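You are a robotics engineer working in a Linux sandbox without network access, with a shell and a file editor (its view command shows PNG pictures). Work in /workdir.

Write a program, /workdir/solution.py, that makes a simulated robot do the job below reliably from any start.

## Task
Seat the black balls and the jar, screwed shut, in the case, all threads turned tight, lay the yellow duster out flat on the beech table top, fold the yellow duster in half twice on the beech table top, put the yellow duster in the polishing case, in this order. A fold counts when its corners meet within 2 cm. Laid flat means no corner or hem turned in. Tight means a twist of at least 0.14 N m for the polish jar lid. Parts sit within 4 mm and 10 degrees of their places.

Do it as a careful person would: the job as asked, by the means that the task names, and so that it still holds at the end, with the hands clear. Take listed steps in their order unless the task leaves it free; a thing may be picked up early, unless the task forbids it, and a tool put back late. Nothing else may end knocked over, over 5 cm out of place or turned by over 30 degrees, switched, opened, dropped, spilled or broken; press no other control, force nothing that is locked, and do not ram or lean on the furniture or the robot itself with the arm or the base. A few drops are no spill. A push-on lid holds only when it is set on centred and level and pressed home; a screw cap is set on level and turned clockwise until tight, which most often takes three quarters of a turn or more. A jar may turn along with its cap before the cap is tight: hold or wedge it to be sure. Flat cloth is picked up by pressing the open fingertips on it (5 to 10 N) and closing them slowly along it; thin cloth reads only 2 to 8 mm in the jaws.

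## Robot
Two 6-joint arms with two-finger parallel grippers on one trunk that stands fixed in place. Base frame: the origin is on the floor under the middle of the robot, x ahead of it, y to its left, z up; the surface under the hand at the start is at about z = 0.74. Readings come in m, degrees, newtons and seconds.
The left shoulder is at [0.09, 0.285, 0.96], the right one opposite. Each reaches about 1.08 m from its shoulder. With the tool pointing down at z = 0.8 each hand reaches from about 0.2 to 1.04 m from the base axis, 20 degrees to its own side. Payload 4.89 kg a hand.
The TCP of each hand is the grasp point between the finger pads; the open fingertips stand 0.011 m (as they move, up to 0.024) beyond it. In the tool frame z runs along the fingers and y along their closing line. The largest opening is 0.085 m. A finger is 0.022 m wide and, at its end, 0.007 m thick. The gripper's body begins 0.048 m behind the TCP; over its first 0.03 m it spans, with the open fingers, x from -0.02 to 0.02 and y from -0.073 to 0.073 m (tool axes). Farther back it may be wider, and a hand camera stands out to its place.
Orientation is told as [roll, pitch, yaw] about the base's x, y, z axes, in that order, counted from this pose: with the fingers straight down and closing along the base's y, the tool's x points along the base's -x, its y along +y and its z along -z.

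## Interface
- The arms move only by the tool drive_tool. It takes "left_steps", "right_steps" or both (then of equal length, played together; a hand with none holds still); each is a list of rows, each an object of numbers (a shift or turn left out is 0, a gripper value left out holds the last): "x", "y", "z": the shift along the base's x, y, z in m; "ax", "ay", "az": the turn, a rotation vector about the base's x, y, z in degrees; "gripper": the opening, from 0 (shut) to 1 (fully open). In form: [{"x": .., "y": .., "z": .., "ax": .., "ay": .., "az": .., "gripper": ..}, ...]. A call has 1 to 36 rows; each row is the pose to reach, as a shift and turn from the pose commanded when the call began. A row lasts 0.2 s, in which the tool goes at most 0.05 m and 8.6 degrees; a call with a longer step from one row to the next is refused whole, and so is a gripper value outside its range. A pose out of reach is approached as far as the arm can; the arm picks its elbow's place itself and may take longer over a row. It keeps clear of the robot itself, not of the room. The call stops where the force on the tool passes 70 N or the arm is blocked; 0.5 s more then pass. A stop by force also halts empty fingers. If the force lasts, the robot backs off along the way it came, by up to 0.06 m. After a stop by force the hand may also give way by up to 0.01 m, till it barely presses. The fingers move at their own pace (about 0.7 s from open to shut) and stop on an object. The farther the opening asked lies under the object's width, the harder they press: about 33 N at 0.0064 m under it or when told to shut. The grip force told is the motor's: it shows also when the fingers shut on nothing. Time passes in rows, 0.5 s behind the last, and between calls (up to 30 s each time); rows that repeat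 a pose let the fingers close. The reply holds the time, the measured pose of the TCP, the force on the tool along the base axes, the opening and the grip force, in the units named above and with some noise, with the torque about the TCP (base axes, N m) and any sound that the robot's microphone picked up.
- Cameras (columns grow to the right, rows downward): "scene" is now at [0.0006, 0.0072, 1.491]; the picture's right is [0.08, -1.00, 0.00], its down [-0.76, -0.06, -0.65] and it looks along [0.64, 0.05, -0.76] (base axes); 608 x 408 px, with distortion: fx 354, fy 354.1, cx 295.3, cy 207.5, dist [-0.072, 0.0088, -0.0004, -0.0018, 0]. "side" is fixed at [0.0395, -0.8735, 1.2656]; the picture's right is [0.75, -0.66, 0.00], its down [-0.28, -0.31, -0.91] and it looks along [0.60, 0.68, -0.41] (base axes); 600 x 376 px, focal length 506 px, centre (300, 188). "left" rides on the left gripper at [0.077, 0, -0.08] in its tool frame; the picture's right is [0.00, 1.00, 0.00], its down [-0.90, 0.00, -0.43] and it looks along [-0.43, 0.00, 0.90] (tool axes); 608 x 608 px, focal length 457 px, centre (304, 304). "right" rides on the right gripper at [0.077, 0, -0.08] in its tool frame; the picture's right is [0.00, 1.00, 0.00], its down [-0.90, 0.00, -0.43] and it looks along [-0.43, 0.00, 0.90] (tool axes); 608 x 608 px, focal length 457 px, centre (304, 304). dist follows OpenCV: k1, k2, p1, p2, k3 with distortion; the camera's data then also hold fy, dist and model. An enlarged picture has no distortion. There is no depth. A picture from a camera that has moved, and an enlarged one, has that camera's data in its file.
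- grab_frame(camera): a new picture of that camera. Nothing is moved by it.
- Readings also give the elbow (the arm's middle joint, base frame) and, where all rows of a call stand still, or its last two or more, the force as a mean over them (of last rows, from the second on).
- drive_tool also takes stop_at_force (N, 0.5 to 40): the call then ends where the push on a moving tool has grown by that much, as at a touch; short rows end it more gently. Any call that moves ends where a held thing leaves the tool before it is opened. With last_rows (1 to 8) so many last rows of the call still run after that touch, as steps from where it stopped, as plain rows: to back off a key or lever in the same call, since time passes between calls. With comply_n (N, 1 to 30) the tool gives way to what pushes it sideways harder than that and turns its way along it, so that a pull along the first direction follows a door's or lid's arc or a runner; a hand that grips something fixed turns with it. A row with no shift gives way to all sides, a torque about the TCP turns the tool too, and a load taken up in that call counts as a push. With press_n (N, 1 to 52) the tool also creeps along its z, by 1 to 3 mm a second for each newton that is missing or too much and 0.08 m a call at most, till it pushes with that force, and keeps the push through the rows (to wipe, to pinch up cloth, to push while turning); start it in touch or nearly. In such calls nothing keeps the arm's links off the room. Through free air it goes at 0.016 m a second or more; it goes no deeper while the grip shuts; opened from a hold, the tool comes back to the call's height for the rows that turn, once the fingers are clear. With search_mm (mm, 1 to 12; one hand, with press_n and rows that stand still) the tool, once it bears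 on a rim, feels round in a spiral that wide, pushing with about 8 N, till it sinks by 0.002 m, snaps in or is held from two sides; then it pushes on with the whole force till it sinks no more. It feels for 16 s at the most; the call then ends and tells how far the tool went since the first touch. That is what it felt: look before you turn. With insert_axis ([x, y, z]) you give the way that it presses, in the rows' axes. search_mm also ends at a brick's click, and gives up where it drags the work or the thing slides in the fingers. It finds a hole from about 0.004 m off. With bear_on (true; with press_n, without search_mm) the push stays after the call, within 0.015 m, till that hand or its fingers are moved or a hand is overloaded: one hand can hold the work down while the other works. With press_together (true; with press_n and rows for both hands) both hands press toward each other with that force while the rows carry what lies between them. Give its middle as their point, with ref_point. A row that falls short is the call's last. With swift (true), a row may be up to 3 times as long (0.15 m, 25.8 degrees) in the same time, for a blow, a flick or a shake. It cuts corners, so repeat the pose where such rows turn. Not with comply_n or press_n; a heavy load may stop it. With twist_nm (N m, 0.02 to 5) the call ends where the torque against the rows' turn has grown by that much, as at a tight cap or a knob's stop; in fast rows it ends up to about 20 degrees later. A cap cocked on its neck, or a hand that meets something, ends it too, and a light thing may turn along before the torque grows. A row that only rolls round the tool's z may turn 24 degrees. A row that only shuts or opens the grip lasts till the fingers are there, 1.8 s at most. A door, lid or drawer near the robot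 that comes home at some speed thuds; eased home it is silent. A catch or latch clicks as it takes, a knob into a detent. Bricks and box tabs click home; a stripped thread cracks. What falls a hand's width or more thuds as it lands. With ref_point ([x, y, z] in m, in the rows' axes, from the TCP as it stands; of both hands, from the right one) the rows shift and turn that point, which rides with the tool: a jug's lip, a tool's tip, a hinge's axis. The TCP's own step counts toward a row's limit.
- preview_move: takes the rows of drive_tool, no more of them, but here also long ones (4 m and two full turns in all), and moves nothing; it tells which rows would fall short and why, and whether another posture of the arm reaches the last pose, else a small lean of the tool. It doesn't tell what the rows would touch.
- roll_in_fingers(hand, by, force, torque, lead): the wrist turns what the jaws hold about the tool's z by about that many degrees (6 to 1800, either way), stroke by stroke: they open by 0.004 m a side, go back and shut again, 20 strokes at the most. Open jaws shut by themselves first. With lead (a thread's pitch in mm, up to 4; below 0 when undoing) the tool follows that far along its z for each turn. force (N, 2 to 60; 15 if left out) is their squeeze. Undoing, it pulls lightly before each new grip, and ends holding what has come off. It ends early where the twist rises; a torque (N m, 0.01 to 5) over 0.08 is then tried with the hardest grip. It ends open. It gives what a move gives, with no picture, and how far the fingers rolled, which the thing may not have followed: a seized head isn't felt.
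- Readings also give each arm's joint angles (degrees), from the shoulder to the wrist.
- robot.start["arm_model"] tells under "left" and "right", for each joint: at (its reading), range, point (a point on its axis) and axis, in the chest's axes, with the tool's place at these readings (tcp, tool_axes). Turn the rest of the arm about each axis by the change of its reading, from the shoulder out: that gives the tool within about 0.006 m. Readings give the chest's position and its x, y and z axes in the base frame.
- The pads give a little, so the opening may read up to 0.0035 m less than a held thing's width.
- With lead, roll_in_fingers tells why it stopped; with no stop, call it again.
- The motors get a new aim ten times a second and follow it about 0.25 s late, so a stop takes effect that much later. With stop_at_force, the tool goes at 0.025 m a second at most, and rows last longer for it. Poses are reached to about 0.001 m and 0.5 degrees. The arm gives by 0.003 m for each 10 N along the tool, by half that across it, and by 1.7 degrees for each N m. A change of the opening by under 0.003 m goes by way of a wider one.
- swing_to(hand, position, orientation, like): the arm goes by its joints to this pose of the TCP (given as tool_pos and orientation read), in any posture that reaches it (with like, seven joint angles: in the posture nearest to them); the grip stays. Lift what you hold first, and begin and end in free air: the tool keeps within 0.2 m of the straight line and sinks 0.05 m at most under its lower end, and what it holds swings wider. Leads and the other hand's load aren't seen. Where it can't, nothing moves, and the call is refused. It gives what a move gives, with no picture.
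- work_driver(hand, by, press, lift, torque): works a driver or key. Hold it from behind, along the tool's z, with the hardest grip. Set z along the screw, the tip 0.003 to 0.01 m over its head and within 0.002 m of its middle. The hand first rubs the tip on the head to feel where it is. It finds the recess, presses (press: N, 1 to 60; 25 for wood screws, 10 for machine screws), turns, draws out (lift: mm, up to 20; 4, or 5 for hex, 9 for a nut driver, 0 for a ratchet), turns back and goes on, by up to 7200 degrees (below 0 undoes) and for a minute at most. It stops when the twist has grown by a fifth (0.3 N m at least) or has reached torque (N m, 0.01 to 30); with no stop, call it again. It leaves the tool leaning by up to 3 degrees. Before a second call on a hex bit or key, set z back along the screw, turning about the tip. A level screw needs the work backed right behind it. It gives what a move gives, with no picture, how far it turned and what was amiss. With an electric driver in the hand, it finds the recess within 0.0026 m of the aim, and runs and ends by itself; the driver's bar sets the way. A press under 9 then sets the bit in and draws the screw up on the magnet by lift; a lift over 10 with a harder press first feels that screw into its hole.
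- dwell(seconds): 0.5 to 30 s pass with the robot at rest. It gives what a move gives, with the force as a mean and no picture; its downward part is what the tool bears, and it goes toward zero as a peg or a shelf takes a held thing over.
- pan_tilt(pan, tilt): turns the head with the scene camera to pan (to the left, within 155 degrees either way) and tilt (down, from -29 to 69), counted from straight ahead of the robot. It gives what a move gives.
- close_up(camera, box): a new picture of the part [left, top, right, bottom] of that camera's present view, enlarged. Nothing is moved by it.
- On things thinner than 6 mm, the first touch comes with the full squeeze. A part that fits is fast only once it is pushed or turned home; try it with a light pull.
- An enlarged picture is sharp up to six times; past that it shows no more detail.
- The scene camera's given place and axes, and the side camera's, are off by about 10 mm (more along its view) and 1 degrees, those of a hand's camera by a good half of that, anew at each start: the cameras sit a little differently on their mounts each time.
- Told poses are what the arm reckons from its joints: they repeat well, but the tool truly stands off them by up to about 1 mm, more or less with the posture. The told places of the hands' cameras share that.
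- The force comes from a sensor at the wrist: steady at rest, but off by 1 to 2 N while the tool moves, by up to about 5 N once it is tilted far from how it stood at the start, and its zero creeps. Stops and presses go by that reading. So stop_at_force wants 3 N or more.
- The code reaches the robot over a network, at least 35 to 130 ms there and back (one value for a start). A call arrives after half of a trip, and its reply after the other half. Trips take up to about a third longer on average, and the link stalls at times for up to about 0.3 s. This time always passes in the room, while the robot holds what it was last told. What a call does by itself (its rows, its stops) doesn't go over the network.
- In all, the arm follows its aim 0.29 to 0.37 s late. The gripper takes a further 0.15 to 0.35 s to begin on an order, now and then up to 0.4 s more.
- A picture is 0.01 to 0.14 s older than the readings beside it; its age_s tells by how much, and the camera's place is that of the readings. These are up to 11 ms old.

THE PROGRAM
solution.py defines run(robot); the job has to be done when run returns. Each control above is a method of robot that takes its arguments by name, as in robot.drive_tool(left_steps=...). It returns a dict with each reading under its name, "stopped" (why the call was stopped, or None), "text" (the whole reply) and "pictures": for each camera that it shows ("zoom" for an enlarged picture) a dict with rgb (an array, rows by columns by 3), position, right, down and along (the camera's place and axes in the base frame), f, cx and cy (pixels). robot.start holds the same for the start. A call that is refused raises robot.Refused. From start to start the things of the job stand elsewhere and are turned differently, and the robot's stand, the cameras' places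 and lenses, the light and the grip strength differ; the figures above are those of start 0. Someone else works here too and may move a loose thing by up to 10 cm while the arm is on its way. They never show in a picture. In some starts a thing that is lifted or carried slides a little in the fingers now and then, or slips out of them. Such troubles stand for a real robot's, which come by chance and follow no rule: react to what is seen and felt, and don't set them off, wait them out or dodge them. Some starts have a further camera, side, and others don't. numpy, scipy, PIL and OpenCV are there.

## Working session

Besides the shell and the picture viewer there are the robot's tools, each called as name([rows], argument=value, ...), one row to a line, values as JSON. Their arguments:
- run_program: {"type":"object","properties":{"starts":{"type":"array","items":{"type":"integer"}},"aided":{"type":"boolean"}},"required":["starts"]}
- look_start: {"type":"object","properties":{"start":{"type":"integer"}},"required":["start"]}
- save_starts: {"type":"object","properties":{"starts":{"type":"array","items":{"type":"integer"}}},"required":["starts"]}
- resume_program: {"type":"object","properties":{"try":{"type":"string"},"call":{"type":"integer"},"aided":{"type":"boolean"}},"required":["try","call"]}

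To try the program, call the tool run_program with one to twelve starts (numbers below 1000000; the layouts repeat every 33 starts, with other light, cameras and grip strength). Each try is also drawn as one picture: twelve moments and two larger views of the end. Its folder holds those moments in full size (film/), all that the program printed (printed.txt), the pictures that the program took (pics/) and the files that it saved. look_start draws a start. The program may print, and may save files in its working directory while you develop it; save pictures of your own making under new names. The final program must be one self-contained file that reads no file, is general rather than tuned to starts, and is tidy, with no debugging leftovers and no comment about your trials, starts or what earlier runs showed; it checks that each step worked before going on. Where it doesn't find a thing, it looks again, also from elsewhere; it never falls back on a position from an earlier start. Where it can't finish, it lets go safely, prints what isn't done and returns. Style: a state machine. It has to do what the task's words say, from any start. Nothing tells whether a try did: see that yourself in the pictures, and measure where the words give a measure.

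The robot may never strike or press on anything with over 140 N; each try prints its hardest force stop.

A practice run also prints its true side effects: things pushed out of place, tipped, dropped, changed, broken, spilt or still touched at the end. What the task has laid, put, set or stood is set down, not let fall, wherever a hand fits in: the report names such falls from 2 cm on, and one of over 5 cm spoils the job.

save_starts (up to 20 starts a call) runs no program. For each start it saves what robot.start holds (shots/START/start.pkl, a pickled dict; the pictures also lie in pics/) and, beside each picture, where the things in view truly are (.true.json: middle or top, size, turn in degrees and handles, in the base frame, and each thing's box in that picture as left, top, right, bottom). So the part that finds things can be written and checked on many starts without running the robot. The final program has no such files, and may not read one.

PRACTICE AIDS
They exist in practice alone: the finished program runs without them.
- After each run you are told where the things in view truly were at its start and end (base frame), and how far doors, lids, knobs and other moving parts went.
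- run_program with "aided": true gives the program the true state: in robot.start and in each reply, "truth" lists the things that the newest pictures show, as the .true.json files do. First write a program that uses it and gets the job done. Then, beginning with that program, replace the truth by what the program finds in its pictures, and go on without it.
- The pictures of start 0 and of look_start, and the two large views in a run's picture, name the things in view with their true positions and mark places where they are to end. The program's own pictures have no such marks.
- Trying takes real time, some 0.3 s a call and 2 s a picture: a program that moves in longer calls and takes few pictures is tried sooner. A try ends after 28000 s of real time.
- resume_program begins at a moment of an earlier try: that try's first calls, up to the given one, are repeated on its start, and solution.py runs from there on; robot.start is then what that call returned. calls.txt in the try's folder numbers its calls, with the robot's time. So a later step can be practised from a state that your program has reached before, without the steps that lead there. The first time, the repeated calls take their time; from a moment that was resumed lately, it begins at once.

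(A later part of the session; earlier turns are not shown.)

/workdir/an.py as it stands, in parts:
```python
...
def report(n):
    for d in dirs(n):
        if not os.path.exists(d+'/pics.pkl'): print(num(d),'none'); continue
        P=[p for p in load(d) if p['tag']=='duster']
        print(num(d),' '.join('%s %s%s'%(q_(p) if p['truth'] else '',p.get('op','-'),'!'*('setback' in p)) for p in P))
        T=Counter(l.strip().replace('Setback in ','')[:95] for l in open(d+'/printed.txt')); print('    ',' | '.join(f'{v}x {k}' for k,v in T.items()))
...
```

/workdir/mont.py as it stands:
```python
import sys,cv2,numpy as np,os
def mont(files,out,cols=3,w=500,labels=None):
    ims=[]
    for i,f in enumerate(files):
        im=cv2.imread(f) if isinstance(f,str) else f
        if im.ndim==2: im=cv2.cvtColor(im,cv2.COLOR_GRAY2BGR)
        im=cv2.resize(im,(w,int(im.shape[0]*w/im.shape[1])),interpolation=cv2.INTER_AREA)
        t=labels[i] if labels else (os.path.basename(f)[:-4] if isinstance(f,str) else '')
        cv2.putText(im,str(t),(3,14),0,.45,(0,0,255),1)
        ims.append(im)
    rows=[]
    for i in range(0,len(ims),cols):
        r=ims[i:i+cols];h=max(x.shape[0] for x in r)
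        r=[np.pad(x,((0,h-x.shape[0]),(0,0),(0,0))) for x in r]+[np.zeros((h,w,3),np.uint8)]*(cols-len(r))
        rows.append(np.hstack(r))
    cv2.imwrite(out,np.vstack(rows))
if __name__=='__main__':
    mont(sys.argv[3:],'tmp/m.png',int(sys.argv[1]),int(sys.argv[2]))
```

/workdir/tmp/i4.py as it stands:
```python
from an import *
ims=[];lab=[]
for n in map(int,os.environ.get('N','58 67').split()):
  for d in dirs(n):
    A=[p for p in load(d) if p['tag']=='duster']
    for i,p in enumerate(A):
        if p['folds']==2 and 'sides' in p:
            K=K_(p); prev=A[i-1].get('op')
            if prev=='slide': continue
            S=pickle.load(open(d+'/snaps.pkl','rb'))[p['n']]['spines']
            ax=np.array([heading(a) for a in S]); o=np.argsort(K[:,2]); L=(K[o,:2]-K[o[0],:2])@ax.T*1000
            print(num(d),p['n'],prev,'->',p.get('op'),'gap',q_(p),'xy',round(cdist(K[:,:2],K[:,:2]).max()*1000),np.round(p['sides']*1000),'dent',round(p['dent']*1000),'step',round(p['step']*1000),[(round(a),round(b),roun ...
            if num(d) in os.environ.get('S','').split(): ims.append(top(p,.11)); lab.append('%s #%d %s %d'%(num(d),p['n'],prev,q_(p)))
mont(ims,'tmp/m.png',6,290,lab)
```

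run_program(starts=[396,397,398,400,401,403,408,417,423,427,421,406], aided=true)

```text
start 396: the program ran to its end; ended at 727 s after 343 calls; force stops 0; side effects: none; picture: runs/079_start396/film.png
truly, at the start (base frame, m): polish jar middle [0.613, -0.04, 0.763], turned 111.0 degrees; black ball middle [0.502, -0.427, 0.746], turned -173.0 degrees; black ball middle [0.483, -0.158, 0.746], turned -74.0 degrees; polish jar lid middle [0.529, -0.025, 0.746], turned -83.0 degrees; yellow duster middle [0.62, 0.368, 0.761], its own corners [[0.603, 0.38, 0.742], [0.622, 0.272, 0.741], [0.582, 0.434, 0.767], [0.62, 0.468, 0.741]], 19% lying open; beech table top top [0.743, 0.08, 0.74], turned 90.0 degrees; polishing case top [0.679, -0.235, 0.745], turned -90.0 degrees; ball rest middle [0.517, -0.318, 0.744], turned 0.0 degrees; polishing case middle [0.713, -0.235, 0.75], turned -90.0 degrees
truly, at the end (base frame, m): polish jar middle [0.805, -0.235, 0.767], turned 89.0 degrees; black ball middle [0.805, -0.305, 0.762], turned -155.0 degrees; black ball middle [0.806, -0.165, 0.762], turned -88.0 degrees; polish jar lid middle [0.805, -0.235, 0.788], turned 174.0 degrees; yellow duster middle [0.671, -0.23, 0.748], its own corners [[0.601, -0.16, 0.746], [0.607, -0.158, 0.755], [0.605, -0.159, 0.748], [0.605, -0.16, 0.747]], 26% lying open; beech table top top [0.743, 0.08, 0.74], turned 90.0 degrees; polishing case top [0.679, -0.235, 0.745], turned -90.0 degrees; ball rest middle [0.517, -0.318, 0.744], turned 0.0 degrees
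The job is done.

start 397: the program ran to its end; ended at 841 s after 403 calls; force stops 0; side effects: none; picture: runs/079_start397/film.png
truly, at the start (base frame, m): polish jar middle [0.503, -0.173, 0.763], turned -91.0 degrees; black ball middle [0.511, -0.238, 0.751], turned -99.0 degrees; black ball middle [0.538, -0.333, 0.746], turned 11.0 degrees; polish jar lid middle [0.586, -0.031, 0.746], turned 66.0 degrees; yellow duster middle [0.674, 0.459, 0.762], its own corners [[0.671, 0.469, 0.741], [0.635, 0.357, 0.741], [0.63, 0.455, 0.789], [0.727, 0.56, 0.74]], 23% lying open; beech table top top [0.743, 0.08, 0.74], turned 90.0 degrees; polishing case top [0.679, -0.235, 0.745], turned -90.0 degrees; ball rest middle [0.507, -0.258, 0.744], turned -13.0 degrees; polishing case middle [0.713, -0.235, 0.75], turned -90.0 degrees
truly, at the end (base frame, m): polish jar middle [0.852, -0.247, 0.767], turned -154.0 degrees; black ball middle [0.854, -0.177, 0.762], turned -113.0 degrees; black ball middle [0.848, -0.317, 0.762], turned 11.0 degrees; polish jar lid middle [0.852, -0.247, 0.788], turned -40.0 degrees; yellow duster middle [0.718, -0.235, 0.748], its own corners [[0.652, -0.163, 0.746], [0.66, -0.165, 0.756], [0.653, -0.162, 0.749], [0.655, -0.163, 0.747]], 26% lying open; beech table top top [0.743, 0.08, 0.74], turned 90.0 degrees; polishing case top [0.726, -0.242, 0.745], turned -92.0 degrees; ball rest middle [0.507, -0.258, 0.744], turned -13.0 degrees
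truly, parts that move: light switch rocker turns from -7 (shut) to 7 (open) degrees: 7 at the start, 7 to 7 on the way, 7 at the end
Setback in seating the jar: the jar is not held as it should be
Setback in seating the jar: the jar does not enter its pocket
The job is done.

start 398: the program ran to its end; ended at 926 s after 421 calls; force stops 0; side effects: none; picture: runs/079_start398/film.png
truly, at the start (base frame, m): polish jar middle [0.652, 0.035, 0.763], turned -136.0 degrees; black ball middle [0.548, -0.361, 0.746], turned 118.0 degrees; black ball middle [0.534, -0.095, 0.746], turned 177.0 degrees; polish jar lid middle [0.577, -0.165, 0.746], turned -103.0 degrees; yellow duster middle [0.786, 0.46, 0.76], its own corners [[0.779, 0.459, 0.741], [0.811, 0.339, 0.751], [0.754, 0.451, 0.801], [0.797, 0.587, 0.741]], 24% lying open; beech table top top [0.793, 0.13, 0.74], turned 90.0 degrees; polishing case top [0.729, -0.185, 0.745], turned -90.0 degrees; ball rest middle [0.567, -0.268, 0.744], turned 0.0 degrees; polishing case middle [0.763, -0.185, 0.75], turned -90.0 degrees
truly, at the end (base frame, m): polish jar middle [0.856, -0.186, 0.767], turned -151.0 degrees; black ball middle [0.856, -0.116, 0.762], turned 132.0 degrees; black ball middle [0.856, -0.256, 0.762], turned 147.0 degrees; polish jar lid middle [0.856, -0.186, 0.788], turned 171.0 degrees; yellow duster middle [0.721, -0.179, 0.753], its own corners [[0.655, -0.114, 0.747], [0.66, -0.112, 0.747], [0.655, -0.11, 0.746], [0.658, -0.112, 0.75]], 24% lying open; beech table top top [0.793, 0.13, 0.74], turned 90.0 degrees; polishing case top [0.73, -0.186, 0.745], turned -90.0 degrees; ball rest middle [0.567, -0.268, 0.744], turned 0.0 degrees
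truly, parts that move: light switch rocker turns from -7 (shut) to 7 (open) degrees: 7 at the start, 7 to 7 on the way, 7 at the end
Setback in seating the jar: the jar is not held as it should be
Setback in laying the duster flat: the fingers have no hold of the duster
The job is done.

start 400: the program ran to its end; ended at 807 s after 392 calls; force stops 0; side effects: none; picture: runs/079_start400/film.png
truly, at the start (base frame, m): polish jar middle [0.598, -0.414, 0.763], turned -132.0 degrees; black ball middle [0.524, -0.089, 0.746], turned 78.0 degrees; black ball middle [0.668, -0.42, 0.746], turned 67.0 degrees; polish jar lid middle [0.566, -0.218, 0.746], turned -69.0 degrees; yellow duster middle [0.774, 0.408, 0.76], its own corners [[0.772, 0.415, 0.741], [0.726, 0.313, 0.741], [0.751, 0.429, 0.785], [0.846, 0.535, 0.741]], 23% lying open; beech table top top [0.793, 0.08, 0.74], turned 90.0 degrees; polishing case top [0.729, -0.235, 0.745], turned -90.0 degrees; ball rest middle [0.567, -0.318, 0.744], turned 0.0 degrees; polishing case middle [0.763, -0.235, 0.75], turned -90.0 degrees
truly, at the end (base frame, m): polish jar middle [0.856, -0.235, 0.767], turned -92.0 degrees; black ball middle [0.856, -0.305, 0.762], turned 62.0 degrees; black ball middle [0.856, -0.165, 0.762], turned 83.0 degrees; polish jar lid middle [0.856, -0.235, 0.788], turned -137.0 degrees; yellow duster middle [0.722, -0.228, 0.748], its own corners [[0.656, -0.15, 0.746], [0.659, -0.161, 0.75], [0.655, -0.159, 0.75], [0.661, -0.152, 0.748]], 27% lying open; beech table top top [0.793, 0.08, 0.74], turned 90.0 degrees; polishing case top [0.73, -0.235, 0.745], turned -90.0 degrees; ball rest middle [0.567, -0.318, 0.744], turned 0.0 degrees
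truly, parts that move: light switch rocker turns from -7 (shut) to 7 (open) degrees: 7 at the start, 7 to 7 on the way, 7 at the end
Setback in screwing the jar shut: stopped in row 16 (right hand): the held thing left the tool; the commanded pose is now the measured one
Setback in screwing the jar shut: stopped in row 11 (right hand): the held thing left the tool; the commanded pose is now the measured one
Setback in laying the duster flat: the fingers have no hold of the duster
The job is done.

start 401: the program ran to its end; ended at 1074 s after 468 calls; force stops 0; side effects: none; picture: runs/079_start401/film.png
truly, at the start (base frame, m): polish jar middle [0.555, -0.135, 0.763], turned -41.0 degrees; black ball middle [0.523, -0.209, 0.746], turned 161.0 degrees; black ball middle [0.672, -0.328, 0.746], turned 94.0 degrees; polish jar lid middle [0.56, 0.071, 0.746], turned -54.0 degrees; yellow duster middle [0.658, 0.503, 0.754], its own corners [[0.678, 0.506, 0.741], [0.683, 0.415, 0.741], [0.607, 0.52, 0.754], [0.66, 0.635, 0.741]], 22% lying open; beech table top top [0.793, 0.13, 0.74], turned 90.0 degrees; polishing case top [0.729, -0.185, 0.745], turned -90.0 degrees; ball rest middle [0.567, -0.268, 0.744], turned 0.0 degrees; polishing case middle [0.763, -0.185, 0.75], turned -90.0 degrees
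truly, at the end (base frame, m): polish jar middle [0.856, -0.184, 0.767], turned -32.0 degrees; black ball middle [0.856, -0.255, 0.762], turned 162.0 degrees; black ball middle [0.856, -0.114, 0.762], turned 98.0 degrees; polish jar lid middle [0.856, -0.184, 0.788], turned -135.0 degrees; yellow duster middle [0.726, -0.179, 0.749], its own corners [[0.657, -0.101, 0.753], [0.662, -0.105, 0.751], [0.655, -0.123, 0.754], [0.669, -0.11, 0.754]], 27% lying open; beech table top top [0.793, 0.13, 0.74], turned 90.0 degrees; polishing case top [0.73, -0.184, 0.745], turned -90.0 degrees; ball rest middle [0.567, -0.268, 0.744], turned 0.0 degrees
truly, parts that move: light switch rocker turns from -7 (shut) to 7 (open) degrees: 7 at the start, 7 to 7 on the way, 7 at the end
Setback in screwing the jar shut: stopped in row 13 (right hand): the held thing left the tool; the commanded pose is now the measured one
Setback in laying the duster flat: the fingers have no hold of the duster
The job is done.

start 403: the program ran to its end; ended at 737 s after 365 calls; force stops 0; side effects: none; picture: runs/079_start403/film.png
truly, at the start (base frame, m): polish jar middle [0.464, -0.13, 0.762], turned 63.0 degrees; black ball middle [0.507, -0.438, 0.746], turned -16.0 degrees; black ball middle [0.533, -0.221, 0.746], turned 129.0 degrees; polish jar lid middle [0.666, -0.063, 0.746], turned 150.0 degrees; yellow duster middle [0.69, 0.392, 0.757], its own corners [[0.688, 0.4, 0.741], [0.64, 0.299, 0.742], [0.712, 0.32, 0.741], [0.771, 0.489, 0.741]], 28% lying open; beech table top top [0.743, 0.03, 0.74], turned 90.0 degrees; polishing case top [0.679, -0.285, 0.745], turned -90.0 degrees; ball rest middle [0.517, -0.368, 0.744], turned 0.0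 degrees; polishing case middle [0.713, -0.285, 0.75], turned -90.0 degrees
truly, at the end (base frame, m): polish jar middle [0.806, -0.285, 0.767], turned 29.0 degrees; black ball middle [0.805, -0.355, 0.762], turned 74.0 degrees; polish jar lid middle [0.806, -0.285, 0.788], turned 54.0 degrees; yellow duster middle [0.672, -0.276, 0.752], its own corners [[0.602, -0.206, 0.746], [0.605, -0.208, 0.747], [0.605, -0.206, 0.748], [0.61, -0.207, 0.752]], 24% lying open; beech table top top [0.743, 0.03, 0.74], turned 90.0 degrees; polishing case top [0.68, -0.285, 0.745], turned -90.0 degrees; ball rest middle [0.517, -0.368, 0.744], turned 0.0 degrees; polishing case middle [0.714, -0.285, 0.75], turned -90.0 degrees
truly, parts that move: light switch rocker turns from -7 (shut) to 7 (open) degrees: 7 at the start, 7 to 7 on the way, 7 at the end
The job is done.

start 408: the program ran to its end; ended at 788 s after 375 calls; force stops 0; side effects: none; picture: runs/079_start408/film.png
truly, at the start (base frame, m): polish jar middle [0.708, -0.463, 0.763], turned -115.0 degrees; black ball middle [0.599, -0.207, 0.746], turned -95.0 degrees; black ball middle [0.579, -0.326, 0.751], turned -79.0 degrees; polish jar lid middle [0.672, -0.103, 0.746], turned -151.0 degrees; yellow duster middle [0.776, 0.352, 0.762], its own corners [[0.786, 0.357, 0.74], [0.767, 0.25, 0.742], [0.723, 0.362, 0.765], [0.825, 0.466, 0.741]], 23% lying open; beech table top top [0.793, 0.03, 0.74], turned 90.0 degrees; polishing case top [0.729, -0.285, 0.745], turned -90.0 degrees; ball rest middle [0.571, -0.306, 0.744], turned 23.0 degrees; polishing case middle [0.763, -0.285, 0.75], turned -90.0 degrees
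truly, at the end (base frame, m): polish jar middle [0.856, -0.285, 0.767], turned -92.0 degrees; black ball middle [0.856, -0.354, 0.762], turned -95.0 degrees; black ball middle [0.856, -0.215, 0.762], turned -71.0 degrees; polish jar lid middle [0.856, -0.285, 0.788], turned 115.0 degrees; yellow duster middle [0.722, -0.277, 0.748], its own corners [[0.662, -0.208, 0.757], [0.66, -0.206, 0.748], [0.654, -0.205, 0.747], [0.651, -0.204, 0.746]], 26% lying open; beech table top top [0.793, 0.03, 0.74], turned 90.0 degrees; polishing case top [0.73, -0.284, 0.745], turned -90.0 degrees; ball rest middle [0.572, -0.306, 0.744], turned 23.0 degrees
truly, parts that move: light switch rocker turns from -7 (shut) to 7 (open) degrees: 7 at the start, 7 to 7 on the way, 7 at the end
Setback in screwing the jar shut: the fingers met something beside the lid
Setback in laying the duster flat: the fingers have no hold of the duster
Setback in laying the duster flat: the fingers have no hold of the duster
The job is done.

start 417: the program ran to its end; ended at 729 s after 343 calls; force stops 0; side effects: none; picture: runs/079_start417/film.png
truly, at the start (base frame, m): polish jar middle [0.642, -0.029, 0.763], turned -48.0 degrees; black ball middle [0.495, -0.438, 0.746], turned 150.0 degrees; black ball middle [0.546, -0.077, 0.746], turned 163.0 degrees; polish jar lid middle [0.445, -0.112, 0.746], turned 17.0 degrees; yellow duster middle [0.577, 0.402, 0.757], its own corners [[0.579, 0.42, 0.741], [0.585, 0.303, 0.741], [0.581, 0.353, 0.776], [0.624, 0.54, 0.741]], 27% lying open; beech table top top [0.693, 0.08, 0.74], turned 90.0 degrees; polishing case top [0.629, -0.235, 0.745], turned -90.0 degrees; polishing case middle [0.663, -0.235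, 0.75], turned -90.0 degrees; ball rest middle [0.467, -0.318, 0.744], turned 0.0 degrees
truly, at the end (base frame, m): polish jar middle [0.756, -0.234, 0.767], turned -92.0 degrees; black ball middle [0.756, -0.164, 0.762], turned 175.0 degrees; black ball middle [0.756, -0.304, 0.762], turned 146.0 degrees; polish jar lid middle [0.756, -0.234, 0.788], turned -92.0 degrees; yellow duster middle [0.622, -0.226, 0.748], its own corners [[0.554, -0.159, 0.749], [0.556, -0.153, 0.746], [0.558, -0.155, 0.757], [0.558, -0.156, 0.752]], 25% lying open; beech table top top [0.693, 0.08, 0.74], turned 90.0 degrees; polishing case top [0.63, -0.235, 0.745], turned -90.0 degrees; ball rest middle [0.467, -0.318, 0.744], turned 0.0 degrees
truly, parts that move: light switch rocker turns from -7 (shut) to 7 (open) degrees: 7 at the start, 7 to 7 on the way, 7 at the end
The job is done.

start 423: the program ran to its end; ended at 970 s after 437 calls; force stops 0; side effects: none; picture: runs/079_start423/film.png
truly, at the start (base frame, m): polish jar middle [0.513, -0.031, 0.763], turned -133.0 degrees; black ball middle [0.475, -0.091, 0.746], turned 137.0 degrees; black ball middle [0.605, -0.33, 0.746], turned 170.0 degrees; polish jar lid middle [0.518, -0.178, 0.746], turned -96.0 degrees; yellow duster middle [0.665, 0.38, 0.761], its own corners [[0.669, 0.398, 0.741], [0.642, 0.297, 0.741], [0.684, 0.32, 0.76], [0.711, 0.495, 0.741]], 22% lying open; beech table top top [0.743, 0.13, 0.74], turned 90.0 degrees; polishing case top [0.679, -0.185, 0.745], turned -90.0 degrees; ball rest middle [0.517, -0.268, 0.744], turned 0.0 degrees; polishing case middle [0.713, -0.185, 0.75], turned -90.0 degrees
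truly, at the end (base frame, m): polish jar middle [0.807, -0.185, 0.767], turned -151.0 degrees; black ball middle [0.806, -0.255, 0.762], turned 107.0 degrees; black ball middle [0.807, -0.115, 0.762], turned 170.0 degrees; polish jar lid middle [0.807, -0.185, 0.788], turned 144.0 degrees; yellow duster middle [0.673, -0.178, 0.748], its own corners [[0.603, -0.108, 0.751], [0.605, -0.106, 0.746], [0.606, -0.108, 0.753], [0.607, -0.11, 0.752]], 27% lying open; beech table top top [0.743, 0.13, 0.74], turned 90.0 degrees; polishing case top [0.681, -0.185, 0.745], turned -90.0 degrees; ball rest middle [0.517, -0.268, 0.744], turned 0.0 degrees
Setback in laying the duster flat: the fingers have no hold of the duster
The job is done.

start 427: the program ran to its end; ended at 1043 s after 471 calls; force stops 0; side effects: none; picture: runs/079_start427/film.png
truly, at the start (base frame, m): polish jar middle [0.706, -0.131, 0.763], turned 15.0 degrees; black ball middle [0.685, -0.198, 0.746], turned -125.0 degrees; black ball middle [0.759, 0.073, 0.746], turned -46.0 degrees; polish jar lid middle [0.823, -0.358, 0.746], turned 70.0 degrees; yellow duster middle [0.896, 0.485, 0.76], its own corners [[0.929, 0.459, 0.741], [0.864, 0.374, 0.759], [0.867, 0.515, 0.79], [0.945, 0.629, 0.741]], 26% lying open; beech table top top [0.943, 0.13, 0.74], turned 90.0 degrees; polishing case top [0.879, -0.185, 0.745], turned -90.0 degrees; ball rest middle [0.717, -0.268, 0.744], turned 0.0 degrees
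truly, at the end (base frame, m): polish jar middle [1.007, -0.184, 0.767], turned 27.0 degrees; black ball middle [1.008, -0.113, 0.762], turned -74.0 degrees; black ball middle [1.005, -0.254, 0.762], turned -56.0 degrees; polish jar lid middle [1.007, -0.184, 0.788], turned 4.0 degrees; yellow duster middle [0.872, -0.172, 0.751], its own corners [[0.807, -0.101, 0.746], [0.808, -0.106, 0.753], [0.805, -0.102, 0.753], [0.81, -0.101, 0.747]], 25% lying open; beech table top top [0.943, 0.13, 0.74], turned 90.0 degrees; polishing case top [0.881, -0.182, 0.745], turned -91.0 degrees; ball rest middle [0.717, -0.268, 0.744], turned 0.0 degrees
truly, parts that move: light switch rocker turns from -7 (shut) to 7 (open) degrees: 7 at the start, 7 to 7 on the way, 7 at the end
The job is done.

start 421: the program ran to its end; ended at 1432 s after 621 calls; force stops 0; side effects: none; picture: runs/079_start421/film.png
truly, at the start (base frame, m): polish jar middle [0.661, -0.321, 0.763], turned -50.0 degrees; black ball middle [0.784, -0.584, 0.746], turned 24.0 degrees; black ball middle [0.627, -0.415, 0.746], turned 43.0 degrees; polish jar lid middle [0.724, -0.525, 0.746], turned -69.0 degrees; yellow duster middle [0.857, 0.317, 0.758], its own corners [[0.868, 0.316, 0.74], [0.822, 0.235, 0.741], [0.933, 0.322, 0.776], [0.931, 0.443, 0.741]], 27% lying open; beech table top top [0.893, -0.02, 0.74], turned 90.0 degrees; polishing case top [0.829, -0.335, 0.745], turned -90.0 degrees; ball rest middle [0.667, -0.418, 0.744], turned 0.0 degrees; polishing case middle [0.863, -0.335, 0.75], turned -90.0 degrees
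truly, at the end (base frame, m): polish jar middle [0.955, -0.335, 0.767], turned -32.0 degrees; black ball middle [0.956, -0.264, 0.762], turned 108.0 degrees; black ball middle [0.955, -0.404, 0.762], turned 43.0 degrees; polish jar lid middle [0.955, -0.335, 0.788], turned -133.0 degrees; yellow duster middle [0.82, -0.344, 0.748], its own corners [[0.754, -0.41, 0.76], [0.753, -0.407, 0.751], [0.752, -0.414, 0.751], [0.75, -0.412, 0.751]], 26% lying open; beech table top top [0.893, -0.02, 0.74], turned 90.0 degrees; polishing case top [0.829, -0.335, 0.745], turned -90.0 degrees; ball rest middle [0.667, -0.418, 0.744], turned 0.0 degrees
truly, parts that move: light switch rocker turns from -7 (shut) to 7 (open) degrees: 7 at the start, 7 to 7 on the way, 7 at the end
The job is done.

start 406: the program ran to its end; ended at 993 s after 440 calls; force stops 0; side effects: none; picture: runs/079_start406/film.png
truly, at the start (base frame, m): polish jar middle [0.475, -0.491, 0.763], turned -69.0 degrees; black ball middle [0.233, -0.771, 0.746], turned -24.0 degrees; black ball middle [0.163, -0.675, 0.746], turned -87.0 degrees; polish jar lid middle [0.335, -0.531, 0.746], turned -160.0 degrees; yellow duster middle [0.912, -0.26, 0.757], its own corners [[0.917, -0.239, 0.741], [0.84, -0.313, 0.741], [0.987, -0.338, 0.741], [0.978, -0.172, 0.741]], 29% lying open; beech table top top [0.688, -0.504, 0.74], turned 45.0 degrees; polishing case top [0.42, -0.682, 0.745], turned -135.0 degrees; ball rest middle [0.247, -0.626, 0.744], turned -45.0 degrees
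truly, at the end (base frame, m): polish jar middle [0.509, -0.771, 0.767], turned -77.0 degrees; black ball middle [0.46, -0.82, 0.762], turned -42.0 degrees; polish jar lid middle [0.509, -0.771, 0.788], turned 110.0 degrees; yellow duster middle [0.42, -0.671, 0.748], its own corners [[0.423, -0.57, 0.746], [0.425, -0.575, 0.752], [0.421, -0.572, 0.753], [0.424, -0.579, 0.754]], 26% lying open; beech table top top [0.688, -0.504, 0.74], turned 45.0 degrees; polishing case top [0.42, -0.682, 0.745], turned -135.0 degrees; polishing case middle [0.444, -0.706, 0.75], turned -135.0 degrees; ball rest middle [0.247, -0.626, 0.744], turned -45.0 degrees
truly, parts that move: light switch rocker turns from -7 (shut) to 7 (open) degrees: 7 at the start, 7 to 7 on the way, 7 at the end
The job is done.
```

```bash
cd /workdir && cp -r src old/src_1015 && python3 - <<'E'
from an import *
report(79)
E
N=79 S="396 397 398 400 401 403 408 417 423 427 421 406" python3 - < tmp/i4.py; grep -v TRUE runs/079_start397/log.txt | awk '/STATE JAR/{f=1} /STATE LID/{f=0} f' | grep -v "grab_frame\|dwell\|'left_steps'" | cut -c1-230 | head -70
```

```text
396 57 pair 25 slide 125 pair 161 slide 157 pair 269 smooth 283 tug 286 fold1 16 slide 18 fold2 6 slide 15 stow 11 -
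     1x The job is done.
397 107 pair 169 slide 180 pair 153 slide 137 pair 272 smooth 276 tug 278 tug 284 fold1 5 slide 4 fold2 9 slide 13 stow 13 -
     1x seating the jar: the jar is not held as it should be | 1x seating the jar: the jar does not enter its pocket | 1x The job is done.
398 125 slide 126 pair! 136 slide 138 pair 228 slide 221 pair 252 slide 215 pair 109 pair 273 smooth 287 fold1 7 slide 10 fold2 6 slide 9 stow 5 -
     1x seating the jar: the jar is not held as it should be | 1x laying the duster flat: the fingers have no hold of the duster | 1x The job is done.
400 112 slide 109 pair 48 slide 47 pair 143 pair! 123 pair 273 smooth 274 tug 288 fold1 7 slide 8 fold2 11 slide 11 stow 12 -
     1x screwing the jar shut: stopped in row 16 (right hand): the held thing left the tool; the comman | 1x screwing the jar shut: stopped in row 11 (right hand): the held thing left the tool; the comman | 1x laying the duster flat: the fingers have no hold of the duster | 1x The job is done.
401 91 pair 107 slide 105 pair 288 fold1 13 single 18 pair 21 slide 19 pair! 19 pair 49 slide 48 pair 273 smooth 280 tug 289 fold1 15 slide 15 fold2 20 slide 20 stow 22 -
     1x screwing the jar shut: stopped in row 13 (right hand): the held thing left the tool; the comman | 1x laying the duster flat: the fingers have no hold of the duster | 1x The job is done.
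403 75 slide 137 pair 189 slide 183 pair 102 pair 255 smooth 282 tug 289 fold1 13 slide 14 fold2 7 slide 11 stow 10 -
     1x The job is done.
406 91 slide 99 pair 148 slide 154 pair 241 slide 240 pair 245 slide 220 pair 279 smooth 283 tug 288 slide 199 pair 280 smooth 284 tug 286 fold1 22 slide 22 fold2 12 slide 12 slide 16 stow 12 -
     1x The job is done.
408 109 pair! 98 pair 99 slide 102 pair 145 slide 141 pair! 124 pair 265 smooth 285 fold1 12 slide 17 fold2 11 slide 16 stow 16 -
     1x screwing the jar shut: the fingers met something beside the lid | 2x laying the duster flat: the fingers have no hold of the duster | 1x The job is done.
417 61 pair 96 slide 99 pair 178 pair 203 pair 291 fold1 8 slide 12 fold2 10 slide 11 stow 11 -
     1x The job is done.
421 93 slide 121 pair 138 slide 134 pair 144 slide 132 pair 240 smooth 281 tug 281 tug 282 slide 194 pair 259 smooth 274 tug 279 slide 171 pair 259 smooth 273 tug 280 slide 186 pair 277 smooth 278 tug 283 slide 229 pair 274 tug 286 fold1 16 single 24 slide 34 pair 283 smooth 283 fold1 9 slide 11 fold2 8 slide 9 stow 10 -
     1x The job is done.
423 52 pair 60 slide 107 pair! 96 pair 191 pair 273 smooth 276 tug 283 tug 284 pair 283 smooth 177 pair 288 smooth 270 tug 288 tug 292 fold1 10 slide 11 fold2 7 slide 13 stow 7 -
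     1x laying the duster flat: the fingers have no hold of the duster | 1x The job is done.
427 109 slide 101 pair 111 slide 121 pair 288 fold1 16 slide 16 fold2 20 single 43 slide 45 pair 274 smooth 280 tug 284 fold1 4 slide 5 fold2 9 slide 12 stow 9 -
     1x The job is done.
396 300 fold2 -> slide gap 6 xy 3 [145. 147. 149. 151.] dent 1 step 0 [(0, 0, 1), (-1, 1, 1), (-1, 0, 2), (-3, 0, 6)]
396 339 stow -> None gap 11 xy 6 [144. 147. 148. 153.] dent 3 step 0 [(0, 0, 6), (0, 4, 7), (-1, 4, 8), (-2, 6, 15)]
397 360 fold2 -> slide gap 9 xy 6 [146. 149. 149. 151.] dent 1 step 0 [(0, 0, 1), (-1, 1, 1), (-2, -4, 3), (0, 2, 10)]
397 399 stow -> None gap 13 xy 8 [146. 148. 150. 151.] dent 3 step 0 [(0, 0, 6), (0, 3, 7), (-1, 1, 9), (1, 8, 16)]
398 372 fold2 -> slide gap 6 xy 6 [146. 147. 149. 150.] dent 3 step 0 [(0, 0, 1), (-1, 6, 1), (1, 2, 1), (-2, 3, 6)]
398 417 stow -> None gap 5 xy 5 [133. 137. 145. 158.] dent 6 step 0 [(0, 0, 6), (4, 0, 7), (2, 5, 7), (2, 3, 10)]
400 355 fold2 -> slide gap 11 xy 11 [146. 146. 150. 152.] dent 5 step 5 [(0, 0, 1), (1, 3, 2), (9, -5, 4), (9, -2, 5)]
400 388 stow -> None gap 12 xy 11 [146. 148. 148. 155.] dent 1 step 7 [(0, 0, 6), (1, 5, 8), (11, 4, 10), (9, 0, 10)]
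401 425 fold2 -> slide gap 20 xy 20 [148. 148. 149. 153.] dent 3 step 6 [(0, 0, 5), (-3, -7, 7), (17, -10, 7), (4, 2, 10)]
401 464 stow -> None gap 22 xy 22 [149. 153. 153. 154.] dent 2 step 12 [(0, 0, 11), (-4, -5, 13), (19, -6, 14), (4, 7, 14)]
403 316 fold2 -> slide gap 7 xy 4 [147. 148. 149. 150.] dent 0 step 0 [(0, 0, 1), (2, 2, 3), (-1, 1, 4), (0, 4, 7)]
403 361 stow -> None gap 10 xy 8 [140. 145. 147. 156.] dent 2 step 0 [(0, 0, 6), (2, 3, 7), (0, 3, 8), (1, 8, 12)]
406 386 fold2 -> slide gap 12 xy 7 [147. 147. 150. 151.] dent 2 step 3 [(0, 0, 1), (2, 5, 8), (2, -2, 10), (6, 2, 11)]
406 436 stow -> None gap 12 xy 9 [148. 149. 150. 151.] dent 2 step 0 [(0, 0, 6), (2, 5, 12), (3, 0, 13), (5, 7, 14)]
408 332 fold2 -> slide gap 11 xy 6 [145. 147. 148. 152.] dent 1 step 0 [(0, 0, 1), (0, 1, 2), (1, 6, 3), (2, 6, 10)]
408 371 stow -> None gap 16 xy 12 [147. 147. 149. 153.] dent 1 step 7 [(0, 0, 6), (1, 3, 7), (2, 9, 8), (4, 11, 17)]
417 294 fold2 -> slide gap 10 xy 6 [146. 148. 150. 150.] dent 1 step 0 [(0, 0, 1), (5, -3, 3), (2, 1, 4), (1, -3, 11)]
417 339 stow -> None gap 11 xy 6 [148. 148. 149. 154.] dent 4 step 0 [(0, 0, 6), (6, -2, 9), (3, 2, 12), (2, 2, 17)]
421 579 fold2 -> slide gap 8 xy 6 [144. 146. 150. 150.] dent 2 step 0 [(0, 0, 6), (1, 3, 7), (0, -3, 7), (1, -3, 12)]
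421 617 stow -> None gap 10 xy 7 [147. 150. 152. 154.] dent 4 step 4 [(0, 0, 11), (-1, -7, 11), (-3, -5, 11), (1, -3, 20)]
423 394 fold2 -> slide gap 7 xy 4 [146. 147. 151. 151.] dent 1 step 0 [(0, 0, 1), (3, -3, 6), (4, 0, 6), (2, -3, 7)]
423 433 stow -> None gap 7 xy 4 [148. 150. 151. 152.] dent 2 step 0 [(0, 0, 6), (2, -2, 11), (4, 2, 12), (2, 1, 13)]
427 299 fold2 -> single gap 20 xy 20 [142. 149. 156. 161.] dent 12 step 12 [(0, 0, 1), (12, -15, 1), (6, 4, 5), (7, -6, 5)]
427 422 fold2 -> slide gap 9 xy 7 [144. 146. 148. 152.] dent 4 step 0 [(0, 0, 1), (0, 3, 2), (4, -3, 8), (4, -2, 9)]
427 467 stow -> None gap 9 xy 5 [140. 141. 150. 159.] dent 6 step 8 [(0, 0, 6), (0, 3, 7), (5, 1, 13), (1, -2, 13)]
#77 t122.6 STATE JAR
#80 t125.6 case [0.7129, -0.235] -0.1277 0.6250
#83 t129.8 grasp jar [0.5027, -0.1735, 0.0] right 58.0000 -0.1277 0 0 0.0000
#85 t133.0 hover [0.5028, -0.1742, 0.0]
#86 t134.3   . drive_tool {'right_steps': 2} r [0.5027, -0.1743, 0.811] [58.2, 0.3, -0.2] w 0.0581 g 0.1000 F [-0.1, 0.5, -0.1] Tz 0.0200 
#87 t136.8   . drive_tool {'right_steps': 8, 'stop_at_force': 5} r [0.5036, -0.1744, 0.7819] [58.1, -0.2, -0.1] w 0.0581 g 0.2000 F [0.2, -0.1, -0.2] Tz 0.0000 
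#88 t139.5   . drive_tool {'right_steps': 4} r [0.5035, -0.1745, 0.782] [58.1, -0.2, -0.1] w 0.0420 g 34.3000 F [-0.4, -0.1, 2.5] Tz 0.0200 
#90 t145.2   . drive_tool {'right_steps': 24} r [0.8046, -0.2349, 0.8078] [-0.3, 0.3, -0.0] w 0.0339 g 35.2000 F [-4.4, 0.4, 4.2] Tz -0.0200 
#90 t145.2 NOTE setback the jar is not held as it should be
#91 t146.3   . drive_tool {'right_steps': 23, 'stop_at_force': 4.0} r [0.8045, -0.2349, 0.8078] [-0.3, 0.4, -0.0] w 0.0339 g 35.4000 F [-0.7, 0.5, 0.1] Tz -0.0200 stopped in row 3 (right hand): the force on the tool changed by as 
#92 t147.6   . drive_tool {'right_steps': 3} r [0.8046, -0.2348, 0.8098] [-0.3, 0.4, -0.0] w 0.0497 g 0.1000 F [-0.6, 0.3, -0.9] Tz 0.0000 
#93 t148.7   . drive_tool {'right_steps': 2} r [0.8045, -0.2348, 0.839] [-0.3, 0.4, -0.0] w 0.0497 g 0.0000 F [-0.1, 0.1, -0.5] Tz -0.0300 
#93 t148.7 STATE JAR
#96 t151.4 case [0.7279, -0.2419] -2.6437 0.4283
#111 t171.9 case [0.7586, -0.2433] -2.5942 0.4779
#114 t177.4 grasp jar [0.7991, -0.2347, 0.005] right -1.0000 -2.5942 0 0 0.0000
#116 t179.8 hover [0.7988, -0.2351, 0.005]
#117 t181.2   . drive_tool {'right_steps': 2} r [0.7984, -0.2349, 0.816] [-1.2, 0.3, 0.1] w 0.0584 g 0.0000 F [0.2, 0.2, 0.1] Tz 0.0200 
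#118 t183.5   . drive_tool {'right_steps': 8, 'stop_at_force': 5} r [0.799, -0.235, 0.7861] [-1.2, -0.2, 0.0] w 0.0584 g 0.0000 F [-0.1, 0.6, 0.0] Tz 0.0000 
#119 t186.4   . drive_tool {'right_steps': 4} r [0.7991, -0.235, 0.7862] [-1.2, -0.2, 0.1] w 0.0420 g 34.8000 F [-0.1, 0.4, -0.1] Tz -0.0200 
#121 t188.3   . drive_tool {'right_steps': 5} r [0.8199, -0.2463, 0.8059] [-2.4, 0.4, -0.1] w 0.0420 g 34.9000 F [-0.8, 0.2, -1.0] Tz 0.0100 
#122 t188.3 slide [0.0, 0.0] 0.9433
#123 t190.2   . drive_tool {'right_steps': 9, 'stop_at_force': 12} r [0.8206, -0.2462, 0.8011] [-2.4, 0.4, -0.1] w 0.0420 g 34.9000 F [0.1, 0.5, 0.3] Tz -0.0100 stopped in row 6 (right hand): the force on the tool changed by as mu
#123 t190.2 jar over home [0.0006, -0.0001, 0.015]
#124 t207.5   . drive_tool {'right_steps': 4, 'press_n': 12, 'search_mm': 4, 'insert_axis': [0, 0, -1]} r [0.8202, -0.2454, 0.8013] [-2.6, 0.1, -0.0] w 0.0420 g 34.2000 F [-2.8, -0.1, 7.7] Tz 0.0100 the right tool went since the f
#124 t207.5 jar over home [0.0002, 0.0007, 0.0152]
#125 t209.6   . drive_tool {'right_steps': 7} r [0.7541, -0.2425, 0.7968] [-2.5, 0.1, -0.1] w 0.0420 g 34.8000 F [-0.6, 0.0, -0.8] Tz 0.0000 
#126 t211.6   . drive_tool {'right_steps': 9, 'stop_at_force': 4.0} r [0.7541, -0.2423, 0.7865] [-2.5, -0.0, -0.1] w 0.0420 g 34.5000 F [-0.2, 0.8, 0.5] Tz -0.0100 stopped in row 6 (right hand): the force on the tool changed by as
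#127 t213.2   . drive_tool {'right_steps': 2} r [0.754, -0.2423, 0.7864] [-2.5, -0.0, -0.1] w 0.0560 g 0.0000 F [-0.8, 0.6, 0.0] Tz 0.0000 
#128 t214.6   . drive_tool {'right_steps': 3} r [0.7544, -0.2424, 0.8261] [-2.5, 0.1, -0.1] w 0.0560 g 0.1000 F [-0.2, 0.4, -0.8] Tz -0.0100 
#128 t214.6 NOTE setback the jar does not enter its pocket
#129 t215.9   . drive_tool {'right_steps': 3} r [0.7546, -0.2425, 0.8282] [-2.5, 0.1, -0.1] w 0.0721 g 0.1000 F [0.0, -0.1, -0.6] Tz 0.0000 
#130 t216.8   . drive_tool {'right_steps': 1} r [0.7541, -0.2424, 0.8394] [-2.5, 0.1, -0.1] w 0.0721 g 0.1000 F [-0.1, 0.2, -0.4] Tz -0.0100 
#130 t216.8 STATE JAR
#133 t219.6 case [0.7586, -0.2437] -2.5812 0.6392
#136 t223.3 grasp jar [0.7552, -0.2427, 0.005] right -3.0000 -2.5812 0 0 0.0000
#138 t226.0 hover [0.7537, -0.2426, 0.005]
#139 t227.4   . drive_tool {'right_steps': 2} r [0.7537, -0.2429, 0.8165] [-2.8, -0.2, -0.1] w 0.0581 g 0.0000 F [-0.8, 0.4, 0.2] Tz -0.0100 
#140 t229.7   . drive_tool {'right_steps': 8, 'stop_at_force': 5} r [0.7537, -0.2421, 0.7861] [-3.3, 0.2, -0.0] w 0.0581 g 0.0000 F [-0.1, 0.3, 0.1] Tz 0.0000 
#141 t232.6   . drive_tool {'right_steps': 4} r [0.7537, -0.2425, 0.7853] [-3.3, 0.2, -0.0] w 0.0420 g 32.1000 F [-0.8, 0.5, 0.5] Tz 0.0100 
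#143 t235.4   . drive_tool {'right_steps': 10} r [0.8508, -0.2476, 0.8059] [-2.3, 0.1, 0.5] w 0.0420 g 32.4000 F [-0.8, 0.1, -1.0] Tz 0.0000 
#144 t235.4 slide [0.0, -1.0] 0.7836
#145 t237.6   . drive_tool {'right_steps': 9, 'stop_at_force': 12} r [0.8504, -0.2475, 0.7992] [-2.5, 0.3, 0.3] w 0.0420 g 32.3000 F [-1.1, 0.0, 0.1] Tz 0.0000 stopped in row 6 (right hand): the force on the tool changed by as muc
#145 t237.6 jar over home [-0.0003, 0.0003, 0.0131]
#146 t240.4   . drive_tool {'right_steps': 4, 'press_n': 12, 'search_mm': 4, 'insert_axis': [0, 0, -1]} r [0.8503, -0.2476, 0.7853] [-2.5, 0.2, 0.1] w 0.0420 g 32.8000 F [-0.2, 0.6, 1.1] Tz 0.0100 the right tool went since the fir
#146 t240.4 jar over home [-0.0004, 0.0002, -0.0008]
#147 t242.3   . drive_tool {'right_steps': 2} r [0.8502, -0.2476, 0.7853] [-2.5, 0.2, 0.1] w 0.0560 g 0.2000 F [-0.2, 0.0, 0.1] Tz 0.0000 
#148 t243.6   . drive_tool {'right_steps': 3} r [0.8504, -0.2475, 0.8248] [-2.5, 0.2, 0.1] w 0.0560 g 0.0000 F [-0.3, 0.2, -0.6] Tz -0.0100 
#148 t243.6 STATE JAR
#151 t246.3 case [0.7592, -0.2434] -2.6608 0.6299
```

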